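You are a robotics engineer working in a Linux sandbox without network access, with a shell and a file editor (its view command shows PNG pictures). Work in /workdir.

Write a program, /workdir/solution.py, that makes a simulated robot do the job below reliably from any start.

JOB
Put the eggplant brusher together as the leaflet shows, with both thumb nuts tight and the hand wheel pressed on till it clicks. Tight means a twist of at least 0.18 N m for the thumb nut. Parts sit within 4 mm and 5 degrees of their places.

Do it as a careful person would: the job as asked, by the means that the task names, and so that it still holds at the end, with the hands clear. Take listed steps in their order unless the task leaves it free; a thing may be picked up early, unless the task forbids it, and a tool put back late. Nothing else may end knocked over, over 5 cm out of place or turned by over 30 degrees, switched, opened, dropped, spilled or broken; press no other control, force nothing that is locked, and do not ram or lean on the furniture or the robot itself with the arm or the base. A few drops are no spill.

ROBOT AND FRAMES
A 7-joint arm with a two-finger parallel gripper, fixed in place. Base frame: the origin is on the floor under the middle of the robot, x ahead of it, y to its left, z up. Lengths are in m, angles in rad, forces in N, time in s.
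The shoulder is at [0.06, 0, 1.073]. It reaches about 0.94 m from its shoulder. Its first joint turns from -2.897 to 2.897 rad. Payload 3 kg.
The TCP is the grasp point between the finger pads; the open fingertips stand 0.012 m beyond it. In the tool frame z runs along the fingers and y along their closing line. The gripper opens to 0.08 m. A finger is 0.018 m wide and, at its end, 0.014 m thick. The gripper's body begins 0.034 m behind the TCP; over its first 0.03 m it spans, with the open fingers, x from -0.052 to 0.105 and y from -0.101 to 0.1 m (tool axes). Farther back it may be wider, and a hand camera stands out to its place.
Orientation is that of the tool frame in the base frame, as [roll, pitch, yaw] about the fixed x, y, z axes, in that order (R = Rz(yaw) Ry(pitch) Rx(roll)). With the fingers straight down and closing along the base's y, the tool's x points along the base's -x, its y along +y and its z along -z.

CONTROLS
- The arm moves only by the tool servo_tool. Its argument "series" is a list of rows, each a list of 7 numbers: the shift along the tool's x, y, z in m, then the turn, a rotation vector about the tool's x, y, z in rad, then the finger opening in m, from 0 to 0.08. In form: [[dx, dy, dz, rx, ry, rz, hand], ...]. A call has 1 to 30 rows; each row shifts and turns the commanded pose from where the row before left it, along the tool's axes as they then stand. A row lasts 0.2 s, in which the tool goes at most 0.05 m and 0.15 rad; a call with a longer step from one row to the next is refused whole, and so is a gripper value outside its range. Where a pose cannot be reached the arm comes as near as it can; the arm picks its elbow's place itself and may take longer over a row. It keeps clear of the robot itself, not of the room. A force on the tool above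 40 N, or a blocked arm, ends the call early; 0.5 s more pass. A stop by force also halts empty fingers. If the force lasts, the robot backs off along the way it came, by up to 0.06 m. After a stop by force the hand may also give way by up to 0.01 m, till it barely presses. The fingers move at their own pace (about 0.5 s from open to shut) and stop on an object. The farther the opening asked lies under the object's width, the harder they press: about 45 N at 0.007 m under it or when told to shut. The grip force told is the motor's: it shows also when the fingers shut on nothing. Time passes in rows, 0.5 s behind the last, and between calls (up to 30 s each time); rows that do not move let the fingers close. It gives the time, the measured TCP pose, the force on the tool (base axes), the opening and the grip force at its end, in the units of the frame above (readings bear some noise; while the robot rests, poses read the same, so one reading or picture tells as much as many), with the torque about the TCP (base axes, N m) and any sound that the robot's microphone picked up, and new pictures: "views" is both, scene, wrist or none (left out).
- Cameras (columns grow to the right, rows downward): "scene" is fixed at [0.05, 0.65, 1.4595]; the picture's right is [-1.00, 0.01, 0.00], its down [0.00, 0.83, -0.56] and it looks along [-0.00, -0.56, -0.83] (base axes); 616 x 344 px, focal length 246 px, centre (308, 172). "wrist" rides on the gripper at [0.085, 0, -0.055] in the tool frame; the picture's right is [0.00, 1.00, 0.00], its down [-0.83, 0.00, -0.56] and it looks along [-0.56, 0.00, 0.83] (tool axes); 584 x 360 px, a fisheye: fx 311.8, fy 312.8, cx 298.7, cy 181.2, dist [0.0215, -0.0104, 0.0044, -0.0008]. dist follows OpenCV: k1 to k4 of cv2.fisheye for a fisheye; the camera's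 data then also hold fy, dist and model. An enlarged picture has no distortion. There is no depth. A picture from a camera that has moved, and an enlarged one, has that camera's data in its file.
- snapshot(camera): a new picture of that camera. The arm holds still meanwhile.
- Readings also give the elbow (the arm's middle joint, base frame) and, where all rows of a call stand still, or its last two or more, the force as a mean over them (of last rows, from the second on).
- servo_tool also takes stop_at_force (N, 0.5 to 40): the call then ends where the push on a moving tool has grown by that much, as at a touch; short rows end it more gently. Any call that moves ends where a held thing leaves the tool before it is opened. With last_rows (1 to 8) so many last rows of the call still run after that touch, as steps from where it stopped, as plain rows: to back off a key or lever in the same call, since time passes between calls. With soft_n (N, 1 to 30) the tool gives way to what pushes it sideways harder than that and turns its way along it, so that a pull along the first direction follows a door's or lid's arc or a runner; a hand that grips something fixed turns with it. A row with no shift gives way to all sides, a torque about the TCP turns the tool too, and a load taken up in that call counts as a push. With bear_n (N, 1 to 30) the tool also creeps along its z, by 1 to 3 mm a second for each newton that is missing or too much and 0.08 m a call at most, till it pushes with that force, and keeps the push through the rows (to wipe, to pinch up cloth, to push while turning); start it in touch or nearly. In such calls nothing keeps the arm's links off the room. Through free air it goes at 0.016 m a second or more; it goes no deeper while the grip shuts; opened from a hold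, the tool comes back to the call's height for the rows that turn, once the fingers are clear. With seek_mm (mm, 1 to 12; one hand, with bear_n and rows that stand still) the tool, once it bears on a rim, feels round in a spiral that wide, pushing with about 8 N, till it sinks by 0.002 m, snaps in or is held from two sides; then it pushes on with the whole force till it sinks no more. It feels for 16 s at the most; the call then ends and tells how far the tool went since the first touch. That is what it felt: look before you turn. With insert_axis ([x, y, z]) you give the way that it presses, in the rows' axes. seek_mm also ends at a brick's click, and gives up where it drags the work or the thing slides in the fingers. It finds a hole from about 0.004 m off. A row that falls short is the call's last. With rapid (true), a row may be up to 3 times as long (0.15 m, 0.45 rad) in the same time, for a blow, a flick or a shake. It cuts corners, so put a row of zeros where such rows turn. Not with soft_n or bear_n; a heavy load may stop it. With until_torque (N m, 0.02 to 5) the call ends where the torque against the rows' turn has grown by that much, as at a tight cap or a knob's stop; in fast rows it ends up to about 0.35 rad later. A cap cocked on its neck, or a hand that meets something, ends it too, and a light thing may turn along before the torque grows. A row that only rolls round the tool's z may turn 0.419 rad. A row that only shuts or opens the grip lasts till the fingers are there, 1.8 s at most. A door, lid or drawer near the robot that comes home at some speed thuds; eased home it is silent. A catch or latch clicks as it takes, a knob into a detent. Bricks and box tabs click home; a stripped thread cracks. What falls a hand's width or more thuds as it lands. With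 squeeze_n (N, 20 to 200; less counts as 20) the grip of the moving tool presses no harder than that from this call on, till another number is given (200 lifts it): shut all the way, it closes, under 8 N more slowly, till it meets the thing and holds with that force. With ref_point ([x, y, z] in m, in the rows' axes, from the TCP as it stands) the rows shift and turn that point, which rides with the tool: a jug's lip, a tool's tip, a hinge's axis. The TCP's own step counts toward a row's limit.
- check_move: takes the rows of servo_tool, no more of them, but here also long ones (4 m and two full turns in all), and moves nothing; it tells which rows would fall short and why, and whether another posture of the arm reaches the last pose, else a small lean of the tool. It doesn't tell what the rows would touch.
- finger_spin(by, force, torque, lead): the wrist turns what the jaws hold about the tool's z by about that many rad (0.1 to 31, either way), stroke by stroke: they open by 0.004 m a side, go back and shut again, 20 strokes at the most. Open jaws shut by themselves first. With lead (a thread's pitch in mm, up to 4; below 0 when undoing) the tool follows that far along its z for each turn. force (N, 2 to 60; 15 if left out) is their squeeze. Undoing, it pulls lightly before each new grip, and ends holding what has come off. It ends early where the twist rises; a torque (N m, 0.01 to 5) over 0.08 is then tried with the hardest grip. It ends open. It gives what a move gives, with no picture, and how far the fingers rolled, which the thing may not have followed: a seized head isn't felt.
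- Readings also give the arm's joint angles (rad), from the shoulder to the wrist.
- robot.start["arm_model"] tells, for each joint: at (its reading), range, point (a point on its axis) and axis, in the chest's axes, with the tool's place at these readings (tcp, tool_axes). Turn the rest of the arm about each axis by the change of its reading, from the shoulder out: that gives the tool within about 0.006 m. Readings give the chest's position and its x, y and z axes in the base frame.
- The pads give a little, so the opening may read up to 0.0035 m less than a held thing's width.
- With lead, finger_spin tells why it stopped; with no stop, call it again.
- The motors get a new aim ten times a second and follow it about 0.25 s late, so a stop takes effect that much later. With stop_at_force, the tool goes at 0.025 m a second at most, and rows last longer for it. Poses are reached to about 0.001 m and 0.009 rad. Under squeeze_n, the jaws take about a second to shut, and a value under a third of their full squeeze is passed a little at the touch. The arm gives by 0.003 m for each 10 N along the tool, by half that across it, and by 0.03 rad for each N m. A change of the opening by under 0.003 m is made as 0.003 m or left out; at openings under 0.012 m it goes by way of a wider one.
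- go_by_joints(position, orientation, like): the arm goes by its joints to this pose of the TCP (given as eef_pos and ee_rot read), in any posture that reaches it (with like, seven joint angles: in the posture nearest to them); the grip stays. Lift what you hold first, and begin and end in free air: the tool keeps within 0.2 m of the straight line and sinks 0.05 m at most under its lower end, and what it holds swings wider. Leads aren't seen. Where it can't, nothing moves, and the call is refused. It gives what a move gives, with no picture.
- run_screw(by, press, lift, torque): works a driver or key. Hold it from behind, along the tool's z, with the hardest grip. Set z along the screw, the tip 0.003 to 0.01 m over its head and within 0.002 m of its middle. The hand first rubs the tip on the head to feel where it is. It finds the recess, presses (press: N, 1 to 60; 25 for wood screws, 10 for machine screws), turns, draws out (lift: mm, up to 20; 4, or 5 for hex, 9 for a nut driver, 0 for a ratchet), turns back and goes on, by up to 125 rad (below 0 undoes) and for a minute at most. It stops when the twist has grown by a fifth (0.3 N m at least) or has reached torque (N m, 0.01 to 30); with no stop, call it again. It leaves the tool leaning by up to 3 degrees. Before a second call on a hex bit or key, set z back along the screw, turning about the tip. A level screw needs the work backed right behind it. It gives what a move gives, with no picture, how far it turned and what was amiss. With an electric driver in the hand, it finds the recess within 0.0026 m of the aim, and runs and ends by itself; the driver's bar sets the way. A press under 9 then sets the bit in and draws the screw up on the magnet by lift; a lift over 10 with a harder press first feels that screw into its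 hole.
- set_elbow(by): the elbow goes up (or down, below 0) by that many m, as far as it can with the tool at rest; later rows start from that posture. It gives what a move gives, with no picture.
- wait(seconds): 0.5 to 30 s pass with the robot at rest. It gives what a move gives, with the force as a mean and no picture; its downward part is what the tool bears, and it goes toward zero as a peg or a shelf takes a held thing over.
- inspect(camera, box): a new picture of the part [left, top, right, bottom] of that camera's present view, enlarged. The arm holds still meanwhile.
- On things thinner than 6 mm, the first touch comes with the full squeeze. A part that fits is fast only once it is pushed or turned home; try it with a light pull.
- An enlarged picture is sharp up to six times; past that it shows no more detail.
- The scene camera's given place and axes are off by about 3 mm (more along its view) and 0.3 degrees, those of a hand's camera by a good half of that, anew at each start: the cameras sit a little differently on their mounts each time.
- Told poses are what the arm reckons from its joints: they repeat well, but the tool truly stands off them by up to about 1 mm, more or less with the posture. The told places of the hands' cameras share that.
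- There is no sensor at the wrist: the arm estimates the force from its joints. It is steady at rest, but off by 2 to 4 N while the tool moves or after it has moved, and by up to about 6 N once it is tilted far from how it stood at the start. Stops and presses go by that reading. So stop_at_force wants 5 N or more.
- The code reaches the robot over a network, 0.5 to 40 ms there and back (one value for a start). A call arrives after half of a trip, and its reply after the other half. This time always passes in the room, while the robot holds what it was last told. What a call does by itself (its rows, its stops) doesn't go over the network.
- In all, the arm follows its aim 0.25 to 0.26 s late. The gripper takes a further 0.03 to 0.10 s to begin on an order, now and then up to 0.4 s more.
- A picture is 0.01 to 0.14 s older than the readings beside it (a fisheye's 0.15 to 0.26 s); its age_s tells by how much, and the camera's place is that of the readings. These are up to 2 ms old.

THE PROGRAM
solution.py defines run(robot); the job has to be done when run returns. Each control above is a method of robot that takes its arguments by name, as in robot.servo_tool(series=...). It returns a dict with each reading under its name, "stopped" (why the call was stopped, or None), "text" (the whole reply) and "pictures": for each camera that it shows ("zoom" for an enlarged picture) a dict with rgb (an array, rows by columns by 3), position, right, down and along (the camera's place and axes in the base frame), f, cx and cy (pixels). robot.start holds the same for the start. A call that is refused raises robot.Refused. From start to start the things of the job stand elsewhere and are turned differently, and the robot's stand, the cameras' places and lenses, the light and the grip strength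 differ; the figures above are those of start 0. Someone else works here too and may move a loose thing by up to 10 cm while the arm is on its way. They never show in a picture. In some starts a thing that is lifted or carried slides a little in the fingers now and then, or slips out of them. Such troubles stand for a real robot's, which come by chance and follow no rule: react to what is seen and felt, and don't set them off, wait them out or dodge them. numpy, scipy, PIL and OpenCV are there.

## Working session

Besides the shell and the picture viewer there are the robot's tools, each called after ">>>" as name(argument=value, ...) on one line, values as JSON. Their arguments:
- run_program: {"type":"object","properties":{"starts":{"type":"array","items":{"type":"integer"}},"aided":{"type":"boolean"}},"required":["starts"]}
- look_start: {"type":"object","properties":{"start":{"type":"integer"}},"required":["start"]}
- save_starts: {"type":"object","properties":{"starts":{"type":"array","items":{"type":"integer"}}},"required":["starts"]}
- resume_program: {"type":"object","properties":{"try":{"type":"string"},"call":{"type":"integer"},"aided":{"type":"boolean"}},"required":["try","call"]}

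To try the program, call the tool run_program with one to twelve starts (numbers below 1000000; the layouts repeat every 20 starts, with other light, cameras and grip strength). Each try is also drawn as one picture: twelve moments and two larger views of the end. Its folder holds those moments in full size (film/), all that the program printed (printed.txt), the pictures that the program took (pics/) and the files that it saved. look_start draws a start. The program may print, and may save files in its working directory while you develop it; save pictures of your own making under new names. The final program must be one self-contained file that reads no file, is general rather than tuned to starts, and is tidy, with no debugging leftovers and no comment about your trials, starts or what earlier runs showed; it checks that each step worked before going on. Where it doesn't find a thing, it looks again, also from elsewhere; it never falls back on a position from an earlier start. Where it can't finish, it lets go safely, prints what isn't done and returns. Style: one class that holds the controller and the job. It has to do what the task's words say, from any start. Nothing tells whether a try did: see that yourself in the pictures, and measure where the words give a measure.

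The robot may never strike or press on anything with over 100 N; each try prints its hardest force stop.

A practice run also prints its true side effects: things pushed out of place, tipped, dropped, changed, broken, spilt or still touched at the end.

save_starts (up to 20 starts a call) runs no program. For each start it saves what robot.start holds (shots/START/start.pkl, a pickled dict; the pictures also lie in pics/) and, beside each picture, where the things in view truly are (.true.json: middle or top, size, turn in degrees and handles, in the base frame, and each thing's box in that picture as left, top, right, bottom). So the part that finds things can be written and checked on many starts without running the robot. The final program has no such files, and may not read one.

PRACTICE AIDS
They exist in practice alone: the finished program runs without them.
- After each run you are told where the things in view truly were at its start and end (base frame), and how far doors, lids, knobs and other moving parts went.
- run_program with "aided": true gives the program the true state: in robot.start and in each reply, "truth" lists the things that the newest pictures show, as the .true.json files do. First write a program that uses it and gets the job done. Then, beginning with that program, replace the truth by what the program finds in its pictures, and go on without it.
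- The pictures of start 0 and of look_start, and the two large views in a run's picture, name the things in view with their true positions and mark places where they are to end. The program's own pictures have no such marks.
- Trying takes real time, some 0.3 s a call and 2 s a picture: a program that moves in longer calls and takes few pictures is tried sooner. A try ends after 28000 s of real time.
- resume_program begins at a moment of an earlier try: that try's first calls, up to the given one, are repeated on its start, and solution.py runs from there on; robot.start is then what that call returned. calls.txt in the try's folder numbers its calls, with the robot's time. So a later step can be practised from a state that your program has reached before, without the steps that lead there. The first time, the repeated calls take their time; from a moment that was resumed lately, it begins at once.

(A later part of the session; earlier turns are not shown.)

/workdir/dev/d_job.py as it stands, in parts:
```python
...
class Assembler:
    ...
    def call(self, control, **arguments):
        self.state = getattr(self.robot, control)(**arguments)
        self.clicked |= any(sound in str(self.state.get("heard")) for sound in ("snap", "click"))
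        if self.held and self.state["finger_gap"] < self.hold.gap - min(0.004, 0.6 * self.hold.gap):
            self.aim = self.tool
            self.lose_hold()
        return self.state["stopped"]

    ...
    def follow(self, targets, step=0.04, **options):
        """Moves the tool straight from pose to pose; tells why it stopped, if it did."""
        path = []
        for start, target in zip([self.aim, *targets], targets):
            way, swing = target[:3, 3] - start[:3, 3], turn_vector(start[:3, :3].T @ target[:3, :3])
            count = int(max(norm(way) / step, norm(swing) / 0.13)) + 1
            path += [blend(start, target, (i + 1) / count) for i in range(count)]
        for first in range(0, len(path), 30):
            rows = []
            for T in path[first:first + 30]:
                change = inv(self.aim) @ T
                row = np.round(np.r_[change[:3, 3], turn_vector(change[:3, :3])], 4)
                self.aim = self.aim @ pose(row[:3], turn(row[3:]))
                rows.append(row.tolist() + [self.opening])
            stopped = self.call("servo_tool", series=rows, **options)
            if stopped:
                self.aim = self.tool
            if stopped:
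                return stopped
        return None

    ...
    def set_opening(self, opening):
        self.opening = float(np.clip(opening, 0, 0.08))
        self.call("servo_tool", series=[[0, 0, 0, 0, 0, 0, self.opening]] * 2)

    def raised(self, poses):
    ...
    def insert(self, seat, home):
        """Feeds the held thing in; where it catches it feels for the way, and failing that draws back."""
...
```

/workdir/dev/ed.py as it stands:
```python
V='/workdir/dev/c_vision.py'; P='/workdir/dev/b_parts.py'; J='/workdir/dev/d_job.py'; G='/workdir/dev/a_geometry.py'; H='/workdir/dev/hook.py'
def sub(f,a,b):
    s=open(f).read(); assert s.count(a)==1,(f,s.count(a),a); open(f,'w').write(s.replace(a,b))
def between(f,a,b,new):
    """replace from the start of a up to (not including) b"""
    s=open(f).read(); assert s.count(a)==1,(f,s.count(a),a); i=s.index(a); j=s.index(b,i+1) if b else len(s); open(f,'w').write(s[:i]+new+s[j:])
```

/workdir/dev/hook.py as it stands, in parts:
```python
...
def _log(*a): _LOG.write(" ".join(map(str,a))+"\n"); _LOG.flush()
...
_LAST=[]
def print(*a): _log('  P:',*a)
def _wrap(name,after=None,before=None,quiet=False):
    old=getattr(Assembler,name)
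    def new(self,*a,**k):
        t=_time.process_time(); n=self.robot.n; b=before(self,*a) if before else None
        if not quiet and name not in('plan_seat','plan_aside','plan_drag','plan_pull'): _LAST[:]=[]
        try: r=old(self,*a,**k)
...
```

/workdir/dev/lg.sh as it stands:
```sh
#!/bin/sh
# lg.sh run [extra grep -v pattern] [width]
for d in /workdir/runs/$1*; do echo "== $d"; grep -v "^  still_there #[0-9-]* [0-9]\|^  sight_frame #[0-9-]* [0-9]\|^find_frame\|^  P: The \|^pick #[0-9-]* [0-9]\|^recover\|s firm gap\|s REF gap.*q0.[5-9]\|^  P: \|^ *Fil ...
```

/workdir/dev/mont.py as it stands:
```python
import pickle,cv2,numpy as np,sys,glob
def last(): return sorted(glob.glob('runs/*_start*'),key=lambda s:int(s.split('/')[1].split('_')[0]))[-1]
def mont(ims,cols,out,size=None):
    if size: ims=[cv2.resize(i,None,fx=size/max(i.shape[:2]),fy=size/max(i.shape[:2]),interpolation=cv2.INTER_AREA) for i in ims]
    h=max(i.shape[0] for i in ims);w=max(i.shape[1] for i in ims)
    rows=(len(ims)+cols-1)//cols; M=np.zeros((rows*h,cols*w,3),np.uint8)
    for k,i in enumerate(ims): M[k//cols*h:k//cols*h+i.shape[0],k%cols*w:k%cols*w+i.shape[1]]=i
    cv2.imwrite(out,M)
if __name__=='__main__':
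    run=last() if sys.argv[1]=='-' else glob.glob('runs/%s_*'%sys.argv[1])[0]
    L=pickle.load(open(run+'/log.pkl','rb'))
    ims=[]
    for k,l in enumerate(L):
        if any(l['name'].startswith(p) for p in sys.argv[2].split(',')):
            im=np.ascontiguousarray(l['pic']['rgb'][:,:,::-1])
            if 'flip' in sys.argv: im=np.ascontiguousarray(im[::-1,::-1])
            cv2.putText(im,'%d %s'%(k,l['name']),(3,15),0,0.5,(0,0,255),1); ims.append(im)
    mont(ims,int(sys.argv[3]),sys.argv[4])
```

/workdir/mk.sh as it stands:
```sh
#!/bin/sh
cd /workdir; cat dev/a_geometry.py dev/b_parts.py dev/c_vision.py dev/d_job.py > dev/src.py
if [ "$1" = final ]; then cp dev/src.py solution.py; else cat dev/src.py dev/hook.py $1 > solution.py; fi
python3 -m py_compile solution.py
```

```bash
cd /workdir && sed -n 54,72p runs/035_start260/log.txt | cut -c1-230; echo; sed -n 58,76p runs/035_start266/log.txt | cut -c1-230
```

```text
insert #178-179 0.0s short 0.8 force [-1.6, 1.1, 5.8]
  sight_frame #189-189 0.1s [-0.4 -0.1 -0.0 | -0.0 0.0 -0.0]q0.82 f0.81 seen 1.05 d41
confirm #182-189 0.5s right keeper [-0.0 0.1 -0.4 | -0.3 -0.1 0.1] q0.95 f0.77 seen 1.88 d43
  P: The right keeper is in place.
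--- left keeper try 0 at #189
locate #189-196 1.4s keeper tilt 0.0 z 8.0 err [-0.9  0.8  0.5] d45
plan_seat #196-196 0.6s keeper cost 7 lean 0/0 at [ 0.  0. 20.] margin 12.0/8.0
  still_there #199-201 0.1s [0.3 -0.3 -0.2 | 0.0 0.0 -0.3]q0.90 f0.81 seen 0.95 d46
pick #196-203 SETBACK the hand was stopped on its way
  P: the hand was stopped on its way
recover #203-205 0.0s 
--- left keeper try 1 at #205
locate #205-212 1.3s keeper tilt 0.0 z 7.9 err [-1.3 -0.3  0.4] d48
plan_seat #212-212 0.3s keeper cost 20 lean 0/0 at [ 0.  0. 20.] margin 12.0/8.0
  still_there #215-217 0.1s [0.7 0.1 -0.2 | 0.0 0.0 0.4]q0.90 f0.75 seen 0.95 d49
  check_hold #220-222 0.3s REF gap 17.2 [-0.8 0.0 1.3 | -0.1 -0.0 -0.0] q0.97 d50
pick #212-223 0.4s 
  sight_frame #226-226 0.1s [0.1 -0.0 -0.0 | 0.0 0.0 -0.0]q0.79 f0.87 seen 0.71 d51
  check_hold #226-228 0.2s SLID gap 16.9 [0.0 -0.4 2.2 | -0.0 -0.2 0.0] q0.96 d52

confirm #189-196 0.5s short brush [-0.2 0.3 0.6 | -0.0 0.3 -0.0] q0.94 f0.84 seen 0.72 d43
  P: The short brush is in place.
--- right keeper try 0 at #196
plan_seat #196-196 0.4s keeper cost 40 lean 16/15 at [ 0. -6. 20.] margin 12.0/8.0
plan_seat #196-196 0.4s keeper cost 10 lean 1/0 at [ 0.  0. 20.] margin 12.0/8.0
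locate #196-203 1.4s keeper tilt 0.0 z -0.1 err [-0.2  0.8 -0.3] d45
plan_seat #203-203 0.6s keeper cost 10 lean 0/0 at [ 0.  0. 20.] margin 12.0/8.0
  still_there #206-208 0.1s [-0.6 0.1 -0.1 | -0.0 -0.0 0.0]q0.79 f0.73 seen 1.00 d46
pick #203-212 SETBACK the fingers missed the keeper
  P: the fingers missed the keeper
recover #212-214 0.0s 
--- right keeper try 1 at #214
plan_seat #214-214 0.5s keeper cost 40 lean 16/15 at [ 0. -6. 20.] margin 12.0/8.0
plan_seat #214-214 0.6s keeper cost 10 lean 0/0 at [ 0.  0. 20.] margin 12.0/8.0
locate #214-221 1.4s keeper tilt 0.0 z -0.0 err [-0.9  0.3 -0.2] d48
plan_seat #221-221 0.6s keeper cost 10 lean 0/0 at [ 0.  0. 20.] margin 8.0/8.0
  still_there #224-226 0.1s [0.1 -0.0 -0.1 | -0.0 0.0 0.1]q0.77 f0.73 seen 1.00 d49
  check_hold #229-231 0.2s REF gap 17.1 [-0.5 0.9 1.2 | -0.1 -0.2 -0.1] q0.90 d50
pick #221-232 0.3s 
```

```bash
cd /workdir && python3 -c "
import cv2,glob,sys; sys.path.insert(0,'dev')
from mont import mont
fs=[glob.glob('runs/035_start260/d%03d*'%n)[0] for n in (45,46,48,49)]+[glob.glob('runs/035_start266/d%03d*'%n)[0] for n in (45,46,48,49)]
mont([cv2.imread(f) for f in fs],4,'v/a.png',360)"; sed -n 200,206p runs/035_start260/calls.txt; sed -n 206,214p runs/035_start266/calls.txt; grep -h "gap" runs/035_start2*/log.txt | grep REF | awk '{print $6}' | sort -n | awk '$1>10 && $1<20' | tr '\n' ' '
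```

```text
200 315.9 s wait
201 315.9 s inspect
202 318.4 s servo_tool
203 319.8 s servo_tool
204 321.6 s servo_tool
205 322.7 s servo_tool
206 324.1 s servo_tool
206 316.1 s servo_tool
207 317.2 s wait
208 317.2 s inspect
209 319.6 s servo_tool
210 321.3 s servo_tool
211 322.4 s servo_tool
212 323.5 s servo_tool
213 325.0 s servo_tool
214 326.1 s servo_tool
16.9 16.9 16.9 17.0 17.0 17.1 17.1 17.1 17.1 17.1 17.2 17.3 17.3 17.4 17.4 17.4 18.0 18.0 18.0 
```

View /workdir/v/a.png

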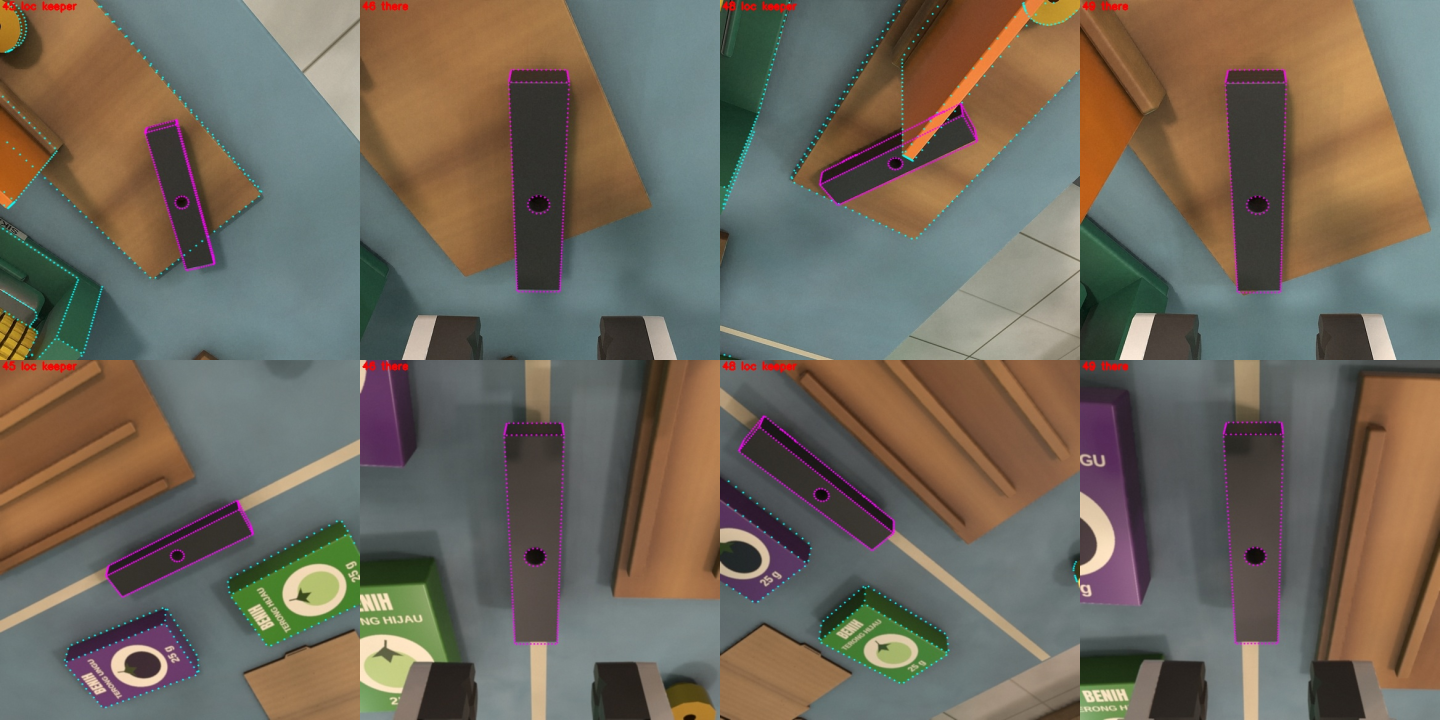

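```bash
cd /workdir && cat > /tmp/e.py <<'E'
exec(open('/workdir/dev/ed.py').read())
sub(J,'''        self.call("servo_tool", series=[[0, 0, 0, 0, 0, 0, self.opening]] * 2)
''','''        for _ in range(2):
            self.call("servo_tool", series=[[0, 0, 0, 0, 0, 0, self.opening]] * 2)
            if abs(self.state["finger_gap"] - self.opening) < 0.003 or not opening and self.state["finger_force"] > 15:
                break
''')
sub(J,'''            if stopped:
                self.aim = self.tool
            if stopped:
                return stopped
''','''            if stopped:
                self.aim = self.tool
                return stopped
''')
sub(H,'''def print(*a): _log('  P:',*a)''','''def print(*a): _log('  P:',*a)
_oldso=Assembler.set_opening
def _so(s,o):
    n=s.robot.n; _oldso(s,o)
    if s.robot.n>n+1: _log('   #%d SLOW GRIP to %.1f: gap %.1f force %.0f'%(s.robot.n,o*1000,s.state['finger_gap']*1000,s.state['finger_force']))
Assembler.set_opening=_so''')
E
python3 /tmp/e.py; ./mk.sh; for d in runs/*/; do f=$d/log.txt; [ -f $f ] && grep -q "dirt pan try 0" $f && awk -v d=$d '/^pick #.*s *$/{n++} /P: the .* slipped/{print d, n, $0}' $f; done | cut -c1-100; grep -l "dirt pan try 0" runs/*/log.txt | wc -l; cat dev/l2.sh
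```

```text
runs/022_start0/ 1   P: the pan slipped out of the fingers
runs/023_start0/ 1   P: the pan slipped out of the fingers
runs/023_start0/ 7   P: the nut slipped out of the fingers
runs/029_start243/ 1   P: the pan slipped out of the fingers
runs/029_start243/ 2   P: the pan slipped out of the fingers
runs/031_start247/ 6   P: the keeper slipped out of the fingers
runs/031_start250/ 8   P: the nut slipped out of the fingers
runs/032_start272/ 7   P: the nut slipped out of the fingers
runs/035_start266/ 1   P: the pan slipped out of the fingers
runs/035_start273/ 6   P: the nut slipped out of the fingers
38
#!/bin/sh
/workdir/dev/lg.sh "$1" '^locate.*err\|^confirm #[0-9-]* [0-9]\|^plan_seat\|^plan_aside.*none\|^insert #[0-9-]* [0-9]\|^slot_in #[0-9-]* [0-9]\|finger_spin\(:\| STOP the twist\)\|^tighten #[0-9-]* [0-9]\|try 0 at\|^calibrate #[0-9-]* [0-9]\|^survey #[0-9-]* [0-9]\|heard: snap\|^press_on #[0-9-]* [0-9]\|^set_down #[0-9-]* [0-9]\|^drag #[0-9-]* [0-9]\|^pick\|^shift_frame #[0-9-]* [0-9]\|it sank and bears' ${2:-140}
```

>>> run_program(starts=[275,277,280,281,282,283,284,285,286,287,288,289], aided=true)

```text
start 275: the program ran to its end; ended at 944 s after 446 calls; force stops 0; side effects: none; picture: runs/036_start275/film.png
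truly, at the start (base frame, m): brusher frame middle [0.525, 0.411, 0.791], turned -49.0 degrees; dirt pan middle [0.69, 0.288, 0.751], turned -52.0 degrees; drive brush middle [0.338, 0.556, 0.769], turned -38.0 degrees; short brush middle [0.382, 0.502, 0.769], turned -38.0 degrees; bearing keeper middle [0.404, 0.351, 0.754], turned 29.0 degrees; bearing keeper middle [0.261, 0.414, 0.75], turned -138.0 degrees; splash guard middle [0.499, 0.231, 0.79], turned -45.0 degrees; thumb nut middle [0.606, 0.122, 0.749], turned -95.0 degrees; thumb nut middle [0.435, 0.244, 0.756], turned 169.0 degrees; hand wheel middle [0.551, 0.129, 0.775], turned -135.0 degrees; fittings board middle [0.462, 0.224, 0.752], turned -45.0 degrees
truly, at the end (base frame, m): brusher frame middle [0.525, 0.411, 0.791], turned -49.0 degrees; dirt pan middle [0.525, 0.412, 0.761], turned 130.0 degrees; drive brush middle [0.512, 0.381, 0.801], turned -139.0 degrees; short brush middle [0.547, 0.43, 0.801], turned -139.0 degrees; bearing keeper middle [0.468, 0.476, 0.817], turned -50.0 degrees; bearing keeper middle [0.582, 0.345, 0.817], turned 131.0 degrees; splash guard middle [0.57, 0.451, 0.812], turned 131.0 degrees; thumb nut middle [0.581, 0.345, 0.835], turned 59.0 degrees; thumb nut middle [0.468, 0.477, 0.835], turned -49.0 degrees; hand wheel middle [0.578, 0.304, 0.801], turned -139.0 degrees; brusher leaflet middle [0.757, 0.572, 0.873], turned -45.0 degrees; roller rest middle [0.355, 0.524, 0.747], turned -38.0 degrees; fittings board middle [0.461, 0.224, 0.752], turned -45.0 degrees; seed packet middle [0.276, 0.636, 0.749], turned -48.0 degrees
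truly, parts that move: light switch rocker turns from -7 (shut) to 7 (open) degrees: 7 at the start, 7 to 7 on the way, 7 at the end; second light switch rocker turns from -7 (shut) to 7 (open) degrees: 7 at the start, 7 to 7 on the way, 7 at the end; brown mailer right inner wall turns from 90 (shut) to 0 (open) degrees: -0 at the start, -0 to -0 on the way, -0 at the end; brown mailer right wall top turns from 90 (shut) to 0 (open) degrees: -0 at the start, -0 to -0 on the way, -0 at the end; brown mailer right outer wall turns from 90 (shut) to 0 (open) degrees: -0 at the start, -0 to -0 on the way, -0 at the end

start 277: the program ran to its end; ended at 983 s after 461 calls; force stops 0; side effects: none; picture: runs/036_start277/film.png
truly, at the start (base frame, m): brusher frame middle [0.537, 0.549, 0.791], turned -43.0 degrees; dirt pan middle [0.707, 0.447, 0.751], turned -37.0 degrees; drive brush middle [0.349, 0.729, 0.769], turned -49.0 degrees; short brush middle [0.381, 0.667, 0.769], turned -49.0 degrees; bearing keeper middle [0.291, 0.544, 0.75], turned 23.0 degrees; bearing keeper middle [0.398, 0.473, 0.758], turned 44.0 degrees; splash guard middle [0.496, 0.382, 0.79], turned -46.0 degrees; thumb nut middle [0.333, 0.368, 0.748], turned -72.0 degrees; thumb nut middle [0.607, 0.389, 0.748], turned -116.0 degrees; hand wheel middle [0.547, 0.28, 0.775], turned -136.0 degrees; seed packet middle [0.185, 0.685, 0.749], turned -41.0 degrees; roller rest middle [0.359, 0.693, 0.747], turned -49.0 degrees; fittings board middle [0.459, 0.376, 0.752], turned -46.0 degrees; seed packet middle [0.276, 0.777, 0.749], turned -48.0 degrees; brown mailer right inner wall middle [0.141, 0.765, 0.741], turned to -0.0 degrees (shut 90.0, open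 0.0)
truly, at the end (base frame, m): brusher frame middle [0.537, 0.549, 0.791], turned -43.0 degrees; dirt pan middle [0.537, 0.551, 0.761], turned 137.0 degrees; drive brush middle [0.527, 0.518, 0.801], turned -133.0 degrees; short brush middle [0.557, 0.571, 0.801], turned -133.0 degrees; bearing keeper middle [0.6, 0.49, 0.817], turned -44.0 degrees; bearing keeper middle [0.474, 0.609, 0.817], turned 137.0 degrees; splash guard middle [0.578, 0.593, 0.812], turned 137.0 degrees; thumb nut middle [0.6, 0.489, 0.835], turned 25.0 degrees; thumb nut middle [0.474, 0.609, 0.835], turned 158.0 degrees; hand wheel middle [0.601, 0.448, 0.801], turned -134.0 degrees; brusher leaflet middle [0.682, 0.707, 0.873], turned -45.0 degrees; roller rest middle [0.359, 0.693, 0.747], turned -49.0 degrees; fittings board middle [0.459, 0.376, 0.752], turned -46.0 degrees; seed packet middle [0.276, 0.777, 0.749], turned -48.0 degrees
truly, parts that move: brown mailer right inner wall turns from 90 (shut) to 0 (open) degrees: -0 at the start, -0 to -0 on the way, -0 at the end; brown mailer right wall top turns from 90 (shut) to 0 (open) degrees: -0 at the start, -0 to -0 on the way, -0 at the end; brown mailer right back ear turns from 90 (shut) to 0 (open) degrees: 0 at the start, 0 to 0 on the way, 0 at the end; brown mailer right outer wall turns from 90 (shut) to 0 (open) degrees: -0 at the start, -0 to -0 on the way, -0 at the end

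start 280: the program ran to its end; ended at 899 s after 397 calls; force stops 0; side effects: none; picture: runs/036_start280/film.png
truly, at the start (base frame, m): brusher frame middle [0.619, 0.464, 0.791], turned -39.0 degrees; dirt pan middle [0.76, 0.333, 0.751], turned -47.0 degrees; drive brush middle [0.412, 0.652, 0.769], turned -38.0 degrees; short brush middle [0.456, 0.597, 0.769], turned -38.0 degrees; bearing keeper middle [0.379, 0.475, 0.75], turned -150.0 degrees; bearing keeper middle [0.446, 0.394, 0.758], turned 15.0 degrees; splash guard middle [0.579, 0.31, 0.79], turned -48.0 degrees; thumb nut middle [0.477, 0.246, 0.748], turned 149.0 degrees; thumb nut middle [0.543, 0.3, 0.756], turned -164.0 degrees; hand wheel middle [0.625, 0.207, 0.775], turned -138.0 degrees; seed packet middle [0.255, 0.614, 0.749], turned -41.0 degrees; brown mailer right inner wall middle [0.211, 0.694, 0.741], turned to -0.0 degrees (shut 90.0, open 0.0); brown mailer right front ear middle [0.1, 0.695, 0.741], turned to -0.0 degrees (shut 90.0, open 0.0); brown mailer right wall top middle [0.188, 0.717, 0.741], turned to -0.0 degrees (shut 90.0, open 0.0); roller rest middle [0.428, 0.619, 0.747], turned -38.0 degrees; seed packet middle [0.347, 0.706, 0.749], turned -48.0 degrees
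truly, at the end (base frame, m): brusher frame middle [0.619, 0.463, 0.791], turned -39.0 degrees; dirt pan middle [0.62, 0.464, 0.761], turned 141.0 degrees; drive brush middle [0.612, 0.432, 0.801], turned -129.0 degrees; short brush middle [0.637, 0.486, 0.801], turned -129.0 degrees; bearing keeper middle [0.688, 0.409, 0.817], turned -39.0 degrees; bearing keeper middle [0.552, 0.518, 0.817], turned -39.0 degrees; splash guard middle [0.657, 0.51, 0.812], turned 141.0 degrees; thumb nut middle [0.687, 0.409, 0.835], turned -47.0 degrees; thumb nut middle [0.551, 0.518, 0.835], turned -4.0 degrees; hand wheel middle [0.691, 0.368, 0.801], turned -129.0 degrees; brusher leaflet middle [0.796, 0.642, 0.873], turned -35.0 degrees; fittings board middle [0.541, 0.306, 0.752], turned -48.0 degrees; roller rest middle [0.429, 0.619, 0.747], turned -38.0 degrees
truly, parts that move: brown mailer right inner wall turns from 90 (shut) to 0 (open) degrees: -0 at the start, -0 to -0 on the way, -0 at the end; brown mailer right front ear turns from 90 (shut) to 0 (open) degrees: -0 at the start, -0 to -0 on the way, -0 at the end; brown mailer right wall top turns from 90 (shut) to 0 (open) degrees: -0 at the start, -0 to -0 on the way, -0 at the end; brown mailer right back ear turns from 90 (shut) to 0 (open) degrees: 0 at the start, 0 to 0 on the way, 0 at the end; brown mailer right outer wall turns from 90 (shut) to 0 (open) degrees: -0 at the start, -0 to -0 on the way, -0 at the end

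start 281: the program ran to its end; ended at 953 s after 448 calls; force stops 0; side effects: none; picture: runs/036_start281/film.png
truly, at the start (base frame, m): brusher frame middle [0.695, 0.426, 0.791], turned -53.0 degrees; dirt pan middle [0.835, 0.281, 0.751], turned 63.0 degrees; drive brush middle [0.504, 0.562, 0.769], turned -62.0 degrees; short brush middle [0.522, 0.495, 0.769], turned -62.0 degrees; bearing keeper middle [0.527, 0.335, 0.758], turned 144.0 degrees; bearing keeper middle [0.432, 0.401, 0.75], turned -135.0 degrees; splash guard middle [0.678, 0.234, 0.79], turned -42.0 degrees; thumb nut middle [0.529, 0.191, 0.748], turned 116.0 degrees; thumb nut middle [0.618, 0.225, 0.756], turned 143.0 degrees; hand wheel middle [0.736, 0.137, 0.775], turned -132.0 degrees; fittings board middle [0.641, 0.226, 0.752], turned -42.0 degrees
truly, at the end (base frame, m): brusher frame middle [0.676, 0.399, 0.791], turned -41.0 degrees; dirt pan middle [0.677, 0.398, 0.761], turned -41.0 degrees; drive brush middle [0.668, 0.368, 0.801], turned -131.0 degrees; short brush middle [0.694, 0.422, 0.801], turned 49.0 degrees; bearing keeper middle [0.611, 0.456, 0.817], turned 139.0 degrees; bearing keeper middle [0.742, 0.342, 0.817], turned -42.0 degrees; splash guard middle [0.716, 0.444, 0.812], turned 139.0 degrees; thumb nut middle [0.742, 0.342, 0.835], turned -91.0 degrees; thumb nut middle [0.611, 0.456, 0.835], turned -59.0 degrees; hand wheel middle [0.745, 0.301, 0.801], turned -131.0 degrees; brusher leaflet middle [0.856, 0.583, 0.873], turned -50.0 degrees; roller rest middle [0.506, 0.525, 0.747], turned -62.0 degrees; fittings board middle [0.641, 0.226, 0.752], turned -42.0 degrees; seed packet middle [0.418, 0.636, 0.749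], turned -48.0 degrees
truly, parts that move: brown mailer right inner wall turns from 90 (shut) to 0 (open) degrees: -0 at the start, -0 to -0 on the way, -0 at the end; brown mailer right wall top turns from 90 (shut) to 0 (open) degrees: -0 at the start, -0 to -0 on the way, -0 at the end; brown mailer right back ear turns from 90 (shut) to 0 (open) degrees: 0 at the start, 0 to 0 on the way, 0 at the end; brown mailer right outer wall turns from 90 (shut) to 0 (open) degrees: -0 at the start, -0 to -0 on the way, -0 at the end

start 282: the program ran to its end; ended at 999 s after 456 calls; force stops 0; side effects: none; picture: runs/036_start282/film.png
truly, at the start (base frame, m): brusher frame middle [0.538, 0.329, 0.791], turned -42.0 degrees; dirt pan middle [0.682, 0.2, 0.751], turned 22.0 degrees; drive brush middle [0.335, 0.477, 0.769], turned -45.0 degrees; short brush middle [0.372, 0.418, 0.769], turned -45.0 degrees; bearing keeper middle [0.258, 0.328, 0.75], turned -133.0 degrees; bearing keeper middle [0.464, 0.247, 0.75], turned -130.0 degrees; splash guard middle [0.499, 0.16, 0.79], turned -45.0 degrees; thumb nut middle [0.355, 0.151, 0.748], turned 43.0 degrees; thumb nut middle [0.585, 0.006, 0.748], turned 81.0 degrees; hand wheel middle [0.551, 0.059, 0.775], turned -135.0 degrees; fittings board middle [0.462, 0.153, 0.752], turned -45.0 degrees; roller rest middle [0.347, 0.442, 0.747], turned -45.0 degrees; seed packet middle [0.185, 0.473, 0.749], turned -41.0 degrees
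truly, at the end (base frame, m): brusher frame middle [0.537, 0.329, 0.791], turned -42.0 degrees; dirt pan middle [0.538, 0.329, 0.761], turned 138.0 degrees; drive brush middle [0.528, 0.298, 0.801], turned -132.0 degrees; short brush middle [0.557, 0.35, 0.801], turned -132.0 degrees; bearing keeper middle [0.474, 0.387, 0.817], turned 138.0 degrees; bearing keeper middle [0.602, 0.27, 0.817], turned 138.0 degrees; splash guard middle [0.578, 0.373, 0.812], turned 138.0 degrees; thumb nut middle [0.473, 0.387, 0.835], turned 35.0 degrees; thumb nut middle [0.602, 0.27, 0.835], turned -116.0 degrees; hand wheel middle [0.604, 0.229, 0.801], turned -132.0 degrees; brusher leaflet middle [0.654, 0.581, 0.873], turned -38.0 degrees; roller rest middle [0.347, 0.442, 0.747], turned -45.0 degrees; fittings board middle [0.462, 0.153, 0.752], turned -45.0 degrees; seed packet middle [0.276, 0.565, 0.749], turned -48.0 degrees
truly, parts that move: brown mailer right inner wall turns from 90 (shut) to 0 (open) degrees: -0 at the start, -0 to -0 on the way, -0 at the end; brown mailer right wall top turns from 90 (shut) to 0 (open) degrees: -0 at the start, -0 to -0 on the way, -0 at the end; brown mailer right outer wall turns from 90 (shut) to 0 (open) degrees: -0 at the start, -0 to -0 on the way, -0 at the end; brown mailer right front ear turns from 90 (shut) to 0 (open) degrees: -0 at the start, -0 to -0 on the way, -0 at the end

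start 283: the program ran to its end; ended at 3857 s after 2001 calls; force stops 0; side effects: none; picture: runs/036_start283/film.png
truly, at the start (base frame, m): brusher frame middle [0.619, 0.47, 0.791], turned -138.0 degrees; dirt pan middle [0.733, 0.365, 0.751], turned -132.0 degrees; drive brush middle [0.402, 0.678, 0.769], turned -33.0 degrees; short brush middle [0.45, 0.628, 0.769], turned -33.0 degrees; bearing keeper middle [0.392, 0.426, 0.758], turned -20.0 degrees; bearing keeper middle [0.331, 0.531, 0.75], turned 30.0 degrees; splash guard middle [0.533, 0.338, 0.79], turned -49.0 degrees; thumb nut middle [0.562, 0.568, 0.748], turned -136.0 degrees; thumb nut middle [0.51, 0.249, 0.756], turned -177.0 degrees; hand wheel middle [0.578, 0.234, 0.775], turned -139.0 degrees; fittings board middle [0.495, 0.334, 0.752], turned -49.0 degrees
truly, at the end (base frame, m): brusher frame middle [0.633, 0.467, 0.791], turned -143.0 degrees; dirt pan middle [0.634, 0.467, 0.761], turned 37.0 degrees; drive brush middle [0.602, 0.48, 0.801], turned 127.0 degrees; short brush middle [0.651, 0.445, 0.801], turned 128.0 degrees; bearing keeper middle [0.703, 0.52, 0.817], turned -143.0 degrees; bearing keeper middle [0.565, 0.415, 0.817], turned -141.0 degrees; splash guard middle [0.533, 0.338, 0.79], turned -49.0 degrees; thumb nut middle [0.702, 0.52, 0.835], turned 55.0 degrees; thumb nut middle [0.564, 0.415, 0.835], turned 94.0 degrees; hand wheel middle [0.301, 0.467, 0.766], turned 16.0 degrees; seed packet middle [0.22, 0.65, 0.749], turned -41.0 degrees; roller rest middle [0.422, 0.646, 0.747], turned -33.0 degrees; fittings board middle [0.495, 0.334, 0.752], turned -49.0 degrees; seed packet middle [0.312, 0.742, 0.749], turned -48.0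 degrees; brown mailer right inner wall middle [0.176, 0.729, 0.741], turned to -0.0 degrees (shut 90.0, open 0.0); brown mailer right wall top middle [0.153, 0.752, 0.741], turned to -0.0 degrees (shut 90.0, open 0.0)
truly, parts that move: light switch rocker turns from -7 (shut) to 7 (open) degrees: 7 at the start, 7 to 7 on the way, 7 at the end; second light switch rocker turns from -7 (shut) to 7 (open) degrees: 7 at the start, 7 to 7 on the way, 7 at the end; brown mailer right inner wall turns from 90 (shut) to 0 (open) degrees: -0 at the start, -0 to -0 on the way, -0 at the end; brown mailer right wall top turns from 90 (shut) to 0 (open) degrees: -0 at the start, -0 to -0 on the way, -0 at the end; brown mailer right back ear turns from 90 (shut) to 0 (open) degrees: 0 at the start, 0 to 0 on the way, 0 at the end; brown mailer right outer wall turns from 90 (shut) to 0 (open) degrees: -0 at the start, -0 to -0 on the way, -0 at the end; brown mailer right front ear turns from 90 (shut) to 0 (open) degrees: -0 at the start, -0 to -0 on the way, -0 at the end

start 284: the program ran to its end; ended at 987 s after 444 calls; force stops 0; side effects: none; picture: runs/036_start284/film.png
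truly, at the start (base frame, m): brusher frame middle [0.619, 0.496, 0.791], turned -54.0 degrees; dirt pan middle [0.742, 0.324, 0.751], turned -42.0 degrees; drive brush middle [0.444, 0.636, 0.769], turned -41.0 degrees; short brush middle [0.485, 0.58, 0.769], turned -41.0 degrees; bearing keeper middle [0.453, 0.354, 0.758], turned 122.0 degrees; bearing keeper middle [0.493, 0.275, 0.758], turned 18.0 degrees; splash guard middle [0.551, 0.286, 0.79], turned -46.0 degrees; thumb nut middle [0.335, 0.483, 0.748], turned -141.0 degrees; thumb nut middle [0.693, 0.242, 0.748], turned -36.0 degrees; hand wheel middle [0.601, 0.184, 0.775], turned -136.0 degrees; fittings board middle [0.513, 0.28, 0.752], turned -46.0 degrees
truly, at the end (base frame, m): brusher frame middle [0.608, 0.484, 0.791], turned -63.0 degrees; dirt pan middle [0.608, 0.483, 0.761], turned -63.0 degrees; drive brush middle [0.589, 0.458, 0.801], turned -153.0 degrees; short brush middle [0.634, 0.498, 0.801], turned 27.0 degrees; bearing keeper middle [0.649, 0.406, 0.817], turned -62.0 degrees; bearing keeper middle [0.568, 0.561, 0.817], turned 117.0 degrees; splash guard middle [0.662, 0.511, 0.812], turned 117.0 degrees; thumb nut middle [0.648, 0.406, 0.835], turned -125.0 degrees; thumb nut middle [0.568, 0.561, 0.835], turned -57.0 degrees; hand wheel middle [0.636, 0.367, 0.801], turned -153.0 degrees; brusher leaflet middle [0.719, 0.703, 0.873], turned -42.0 degrees; fittings board middle [0.513, 0.281, 0.752], turned -46.0 degrees; roller rest middle [0.459, 0.602, 0.747], turned -41.0 degrees
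truly, parts that move: brown mailer right inner wall turns from 90 (shut) to 0 (open) degrees: -0 at the start, -0 to -0 on the way, -0 at the end; brown mailer right wall top turns from 90 (shut) to 0 (open) degrees: -0 at the start, -0 to -0 on the way, -0 at the end

start 285: the program ran to its end; ended at 1049 s after 502 calls; force stops 0; side effects: none; picture: runs/036_start285/film.png
truly, at the start (base frame, m): brusher frame middle [0.639, 0.369, 0.791], turned -50.0 degrees; dirt pan middle [0.78, 0.231, 0.751], turned 148.0 degrees; drive brush middle [0.451, 0.511, 0.769], turned -38.0 degrees; short brush middle [0.495, 0.456, 0.769], turned -38.0 degrees; bearing keeper middle [0.385, 0.33, 0.75], turned -88.0 degrees; bearing keeper middle [0.533, 0.332, 0.749], turned -117.0 degrees; splash guard middle [0.605, 0.195, 0.79], turned -45.0 degrees; thumb nut middle [0.566, 0.085, 0.748], turned -140.0 degrees; thumb nut middle [0.703, 0.052, 0.748], turned 55.0 degrees; hand wheel middle [0.657, 0.094, 0.775], turned -135.0 degrees; seed packet middle [0.291, 0.508, 0.749], turned -41.0 degrees; brown mailer right inner wall middle [0.247, 0.588, 0.741], turned to -0.0 degrees (shut 90.0, open 0.0); brown mailer right front ear middle [0.135, 0.589, 0.741], turned to -0.0 degrees (shut 90.0, open 0.0); brown mailer right wall top middle [0.223, 0.611, 0.741], turned to -0.0 degrees (shut 90.0, open 0.0); roller rest middle [0.468, 0.478, 0.747], turned -38.0 degrees; brown mailer right outer wall middle [0.199, 0.635, 0.741], turned to -0.0 degrees (shut 90.0, open 0.0)
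truly, at the end (base frame, m): brusher frame middle [0.663, 0.347, 0.791], turned -33.0 degrees; dirt pan middle [0.663, 0.347, 0.761], turned 148.0 degrees; drive brush middle [0.66, 0.315, 0.801], turned -123.0 degrees; short brush middle [0.679, 0.371, 0.801], turned 57.0 degrees; bearing keeper middle [0.735, 0.3, 0.817], turned -32.0 degrees; bearing keeper middle [0.59, 0.394, 0.817], turned -33.0 degrees; splash guard middle [0.695, 0.398, 0.812], turned 147.0 degrees; thumb nut middle [0.59, 0.394, 0.835], turned 28.0 degrees; thumb nut middle [0.736, 0.3, 0.835], turned -133.0 degrees; hand wheel middle [0.746, 0.26, 0.801], turned -123.0 degrees; brusher leaflet middle [0.763, 0.595, 0.873], turned -55.0 degrees; roller rest middle [0.468, 0.478, 0.747], turned -38.0 degrees; fittings board middle [0.569, 0.19, 0.752], turned -45.0 degrees
truly, parts that move: brown mailer right inner wall turns from 90 (shut) to 0 (open) degrees: -0 at the start, -0 to -0 on the way, -0 at the end; brown mailer right front ear turns from 90 (shut) to 0 (open) degrees: -0 at the start, -0 to -0 on the way, -0 at the end; brown mailer right wall top turns from 90 (shut) to 0 (open) degrees: -0 at the start, -0 to -0 on the way, -0 at the end; brown mailer right outer wall turns from 90 (shut) to 0 (open) degrees: -0 at the start, -0 to -0 on the way, -0 at the end

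start 286: the program ran to its end; ended at 872 s after 394 calls; force stops 0; side effects: none; picture: runs/036_start286/film.png
truly, at the start (base frame, m): brusher frame middle [0.434, -0.549, 0.791], turned -134.0 degrees; dirt pan middle [0.278, -0.684, 0.751], turned -49.0 degrees; drive brush middle [0.536, -0.355, 0.769], turned -136.0 degrees; short brush middle [0.476, -0.391, 0.769], turned -136.0 degrees; bearing keeper middle [0.228, -0.386, 0.758], turned 141.0 degrees; bearing keeper middle [0.536, -0.271, 0.75], turned -135.0 degrees; splash guard middle [0.205, -0.486, 0.79], turned -135.0 degrees; thumb nut middle [0.406, -0.252, 0.748], turned 129.0 degrees; thumb nut middle [0.22, -0.554, 0.748], turned 31.0 degrees; hand wheel middle [0.104, -0.538, 0.775], turned 135.0 degrees; fittings board middle [0.199, -0.449, 0.752], turned -135.0 degrees
truly, at the end (base frame, m): brusher frame middle [0.434, -0.548, 0.791], turned -134.0 degrees; dirt pan middle [0.433, -0.548, 0.761], turned -134.0 degrees; drive brush middle [0.403, -0.538, 0.801], turned 135.0 degrees; short brush middle [0.455, -0.57, 0.801], turned -44.0 degrees; bearing keeper middle [0.495, -0.486, 0.817], turned -134.0 degrees; bearing keeper middle [0.373, -0.61, 0.817], turned 45.0 degrees; splash guard middle [0.477, -0.591, 0.812], turned 45.0 degrees; thumb nut middle [0.373, -0.61, 0.835], turned 77.0 degrees; thumb nut middle [0.495, -0.486, 0.835], turned 29.0 degrees; hand wheel middle [0.332, -0.611, 0.801], turned 135.0 degrees; brusher leaflet middle [0.572, -0.696, 0.873], turned -132.0 degrees; roller rest middle [0.501, -0.367, 0.747], turned -136.0 degrees; fittings board middle [0.199, -0.449, 0.752], turned -135.0 degrees; seed packet middle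 [0.636, -0.277, 0.749], turned -138.0 degrees
truly, parts that move: brown mailer right inner wall turns from 90 (shut) to 0 (open) degrees: -0 at the start, -0 to -0 on the way, -0 at the end; brown mailer right wall top turns from 90 (shut) to 0 (open) degrees: -0 at the start, -0 to -0 on the way, -0 at the end; brown mailer right outer wall turns from 90 (shut) to 0 (open) degrees: -0 at the start, -0 to -0 on the way, -0 at the end; brown mailer right front ear turns from 90 (shut) to 0 (open) degrees: -0 at the start, -0 to -0 on the way, -0 at the end

start 287: the program ran to its end; ended at 967 s after 427 calls; force stops 0; side effects: none; picture: runs/036_start287/film.png
truly, at the start (base frame, m): brusher frame middle [0.706, -0.111, 0.791], turned -85.0 degrees; dirt pan middle [0.736, -0.292, 0.751], turned -164.0 degrees; drive brush middle [0.711, 0.125, 0.769], turned -107.0 degrees; short brush middle [0.677, 0.064, 0.769], turned -107.0 degrees; bearing keeper middle [0.514, 0.077, 0.75], turned 13.0 degrees; bearing keeper middle [0.579, -0.079, 0.758], turned 1.0 degrees; splash guard middle [0.589, -0.213, 0.79], turned -89.0 degrees; thumb nut middle [0.458, -0.139, 0.748], turned 20.0 degrees; thumb nut middle [0.475, -0.256, 0.748], turned 67.0 degrees; hand wheel middle [0.556, -0.322, 0.775], turned -179.0 degrees; seed packet middle [0.565, 0.254, 0.749], turned -86.0 degrees; brown mailer right front ear middle [0.512, 0.421, 0.741], turned to -0.0 degrees (shut 90.0, open 0.0); brown mailer right inner wall middle [0.59, 0.341, 0.741], turned to -0.0 degrees (shut 90.0, open 0.0); brown mailer right wall top middle [0.59, 0.374, 0.741], turned to -0.0 degrees (shut 90.0, open 0.0); brown mailer right outer wall middle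 [0.59, 0.408, 0.741], turned to -0.0 degrees (shut 90.0, open 0.0); brown mailer front wall middle [0.511, 0.517, 0.741], turned to 0.0 degrees (shut 90.0, open 0.0)
truly, at the end (base frame, m): brusher frame middle [0.703, -0.111, 0.791], turned -85.0 degrees; dirt pan middle [0.703, -0.11, 0.761], turned -85.0 degrees; drive brush middle [0.675, -0.127, 0.801], turned -176.0 degrees; short brush middle [0.732, -0.108, 0.801], turned -175.0 degrees; bearing keeper middle [0.71, -0.196, 0.817], turned -86.0 degrees; bearing keeper middle [0.696, -0.024, 0.817], turned -86.0 degrees; splash guard middle [0.763, -0.106, 0.812], turned 94.0 degrees; thumb nut middle [0.71, -0.197, 0.835], turned 138.0 degrees; thumb nut middle [0.696, -0.024, 0.835], turned 115.0 degrees; hand wheel middle [0.683, -0.229, 0.801], turned -176.0 degrees; brusher leaflet middle [0.941, -0.027, 0.873], turned -90.0 degrees; roller rest middle [0.686, 0.095, 0.747], turned -106.0 degrees; fittings board middle [0.558, -0.192, 0.752], turned -89.0 degrees
truly, parts that move: brown mailer right front ear turns from 90 (shut) to 0 (open) degrees: -0 at the start, -0 to -0 on the way, -0 at the end; brown mailer right inner wall turns from 90 (shut) to 0 (open) degrees: -0 at the start, -0 to -0 on the way, -0 at the end; brown mailer right wall top turns from 90 (shut) to 0 (open) degrees: -0 at the start, -0 to -0 on the way, -0 at the end; brown mailer right outer wall turns from 90 (shut) to 0 (open) degrees: -0 at the start, -0 to -0 on the way, -0 at the end; brown mailer front wall turns from 90 (shut) to 0 (open) degrees: 0 at the start, 0 to 0 on the way, 0 at the end; light switch rocker turns from -7 (shut) to 7 (open) degrees: 7 at the start, 7 to 7 on the way, 7 at the end; second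 light switch rocker turns from -7 (shut) to 7 (open) degrees: 7 at the start, 7 to 7 on the way, 7 at the end

start 288: the program ran to its end; ended at 921 s after 415 calls; force stops 0; side effects: none; picture: runs/036_start288/film.png
truly, at the start (base frame, m): brusher frame middle [0.605, 0.487, 0.791], turned -51.0 degrees; dirt pan middle [0.754, 0.364, 0.751], turned 56.0 degrees; drive brush middle [0.431, 0.673, 0.769], turned -43.0 degrees; short brush middle [0.471, 0.616, 0.769], turned -43.0 degrees; bearing keeper middle [0.517, 0.239, 0.754], turned 80.0 degrees; bearing keeper middle [0.346, 0.546, 0.75], turned 22.0 degrees; splash guard middle [0.576, 0.284, 0.79], turned -47.0 degrees; thumb nut middle [0.592, 0.341, 0.748], turned 29.0 degrees; thumb nut middle [0.354, 0.37, 0.748], turned -127.0 degrees; hand wheel middle [0.624, 0.181, 0.775], turned -137.0 degrees; fittings board middle [0.538, 0.279, 0.752], turned -47.0 degrees
truly, at the end (base frame, m): brusher frame middle [0.605, 0.487, 0.791], turned -51.0 degrees; dirt pan middle [0.605, 0.488, 0.761], turned -51.0 degrees; drive brush middle [0.591, 0.458, 0.801], turned -141.0 degrees; short brush middle [0.627, 0.506, 0.801], turned 39.0 degrees; bearing keeper middle [0.551, 0.555, 0.817], turned 130.0 degrees; bearing keeper middle [0.66, 0.42, 0.817], turned 128.0 degrees; splash guard middle [0.652, 0.525, 0.812], turned 129.0 degrees; thumb nut middle [0.55, 0.555, 0.835], turned 165.0 degrees; thumb nut middle [0.659, 0.419, 0.835], turned 21.0 degrees; hand wheel middle [0.655, 0.379, 0.801], turned -141.0 degrees; brusher leaflet middle [0.792, 0.615, 0.873], turned -41.0 degrees; roller rest middle [0.445, 0.639, 0.747], turned -43.0 degrees; fittings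 board middle [0.538, 0.279, 0.752], turned -47.0 degrees; seed packet middle [0.347, 0.706, 0.749], turned -48.0 degrees
truly, parts that move: brown mailer right inner wall turns from 90 (shut) to 0 (open) degrees: -0 at the start, -0 to -0 on the way, -0 at the end; brown mailer right wall top turns from 90 (shut) to 0 (open) degrees: -0 at the start, -0 to -0 on the way, -0 at the end; brown mailer right back ear turns from 90 (shut) to 0 (open) degrees: 0 at the start, 0 to 0 on the way, 0 at the end; brown mailer right outer wall turns from 90 (shut) to 0 (open) degrees: -0 at the start, -0 to -0 on the way, -0 at the end

start 289: the program ran to its end; ended at 919 s after 427 calls; force stops 0; side effects: none; picture: runs/036_start289/film.png
truly, at the start (base frame, m): brusher frame middle [0.592, 0.4, 0.791], turned 126.0 degrees; dirt pan middle [0.737, 0.248, 0.751], turned 47.0 degrees; drive brush middle [0.421, 0.548, 0.769], turned -41.0 degrees; short brush middle [0.462, 0.492, 0.769], turned -41.0 degrees; bearing keeper middle [0.447, 0.292, 0.758], turned 46.0 degrees; bearing keeper middle [0.483, 0.329, 0.758], turned 46.0 degrees; splash guard middle [0.585, 0.241, 0.79], turned -44.0 degrees; thumb nut middle [0.321, 0.381, 0.748], turned 144.0 degrees; thumb nut middle [0.591, 0.181, 0.756], turned 172.0 degrees; hand wheel middle [0.638, 0.141, 0.775], turned -134.0 degrees; fittings board middle [0.547, 0.234, 0.752], turned -44.0 degrees; roller rest middle [0.436, 0.515, 0.747], turned -41.0 degrees
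truly, at the end (base frame, m): brusher frame middle [0.591, 0.4, 0.791], turned 126.0 degrees; dirt pan middle [0.592, 0.4, 0.761], turned -54.0 degrees; drive brush middle [0.606, 0.429, 0.801], turned 36.0 degrees; short brush middle [0.568, 0.384, 0.801], turned -144.0 degrees; bearing keeper middle [0.54, 0.47, 0.817], turned 127.0 degrees; bearing keeper middle [0.642, 0.331, 0.817], turned 126.0 degrees; splash guard middle [0.543, 0.365, 0.812], turned -54.0 degrees; thumb nut middle [0.54, 0.47, 0.835], turned 120.0 degrees; thumb nut middle [0.643, 0.33, 0.835], turned 136.0 degrees; hand wheel middle [0.546, 0.511, 0.801], turned 36.0 degrees; fittings board middle [0.547, 0.234, 0.752], turned -44.0 degrees; roller rest middle [0.436, 0.515, 0.747], turned -41.0 degrees; brusher leaflet middle [0.729, 0.644, 0.873], turned -41.0 degrees; seed packet middle [0.347, 0.636, 0.749], turned -48.0 degrees; seed packet middle [0.255, 0.544, 0.749], turned -41.0 degrees
truly, parts that move: brown mailer right inner wall turns from 90 (shut) to 0 (open) degrees: -0 at the start, -0 to -0 on the way, -0 at the end; brown mailer right wall top turns from 90 (shut) to 0 (open) degrees: -0 at the start, -0 to -0 on the way, -0 at the end; brown mailer right outer wall turns from 90 (shut) to 0 (open) degrees: -0 at the start, -0 to -0 on the way, -0 at the end; brown mailer right front ear turns from 90 (shut) to 0 (open) degrees: -0 at the start, -0 to -0 on the way, -0 at the end
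```

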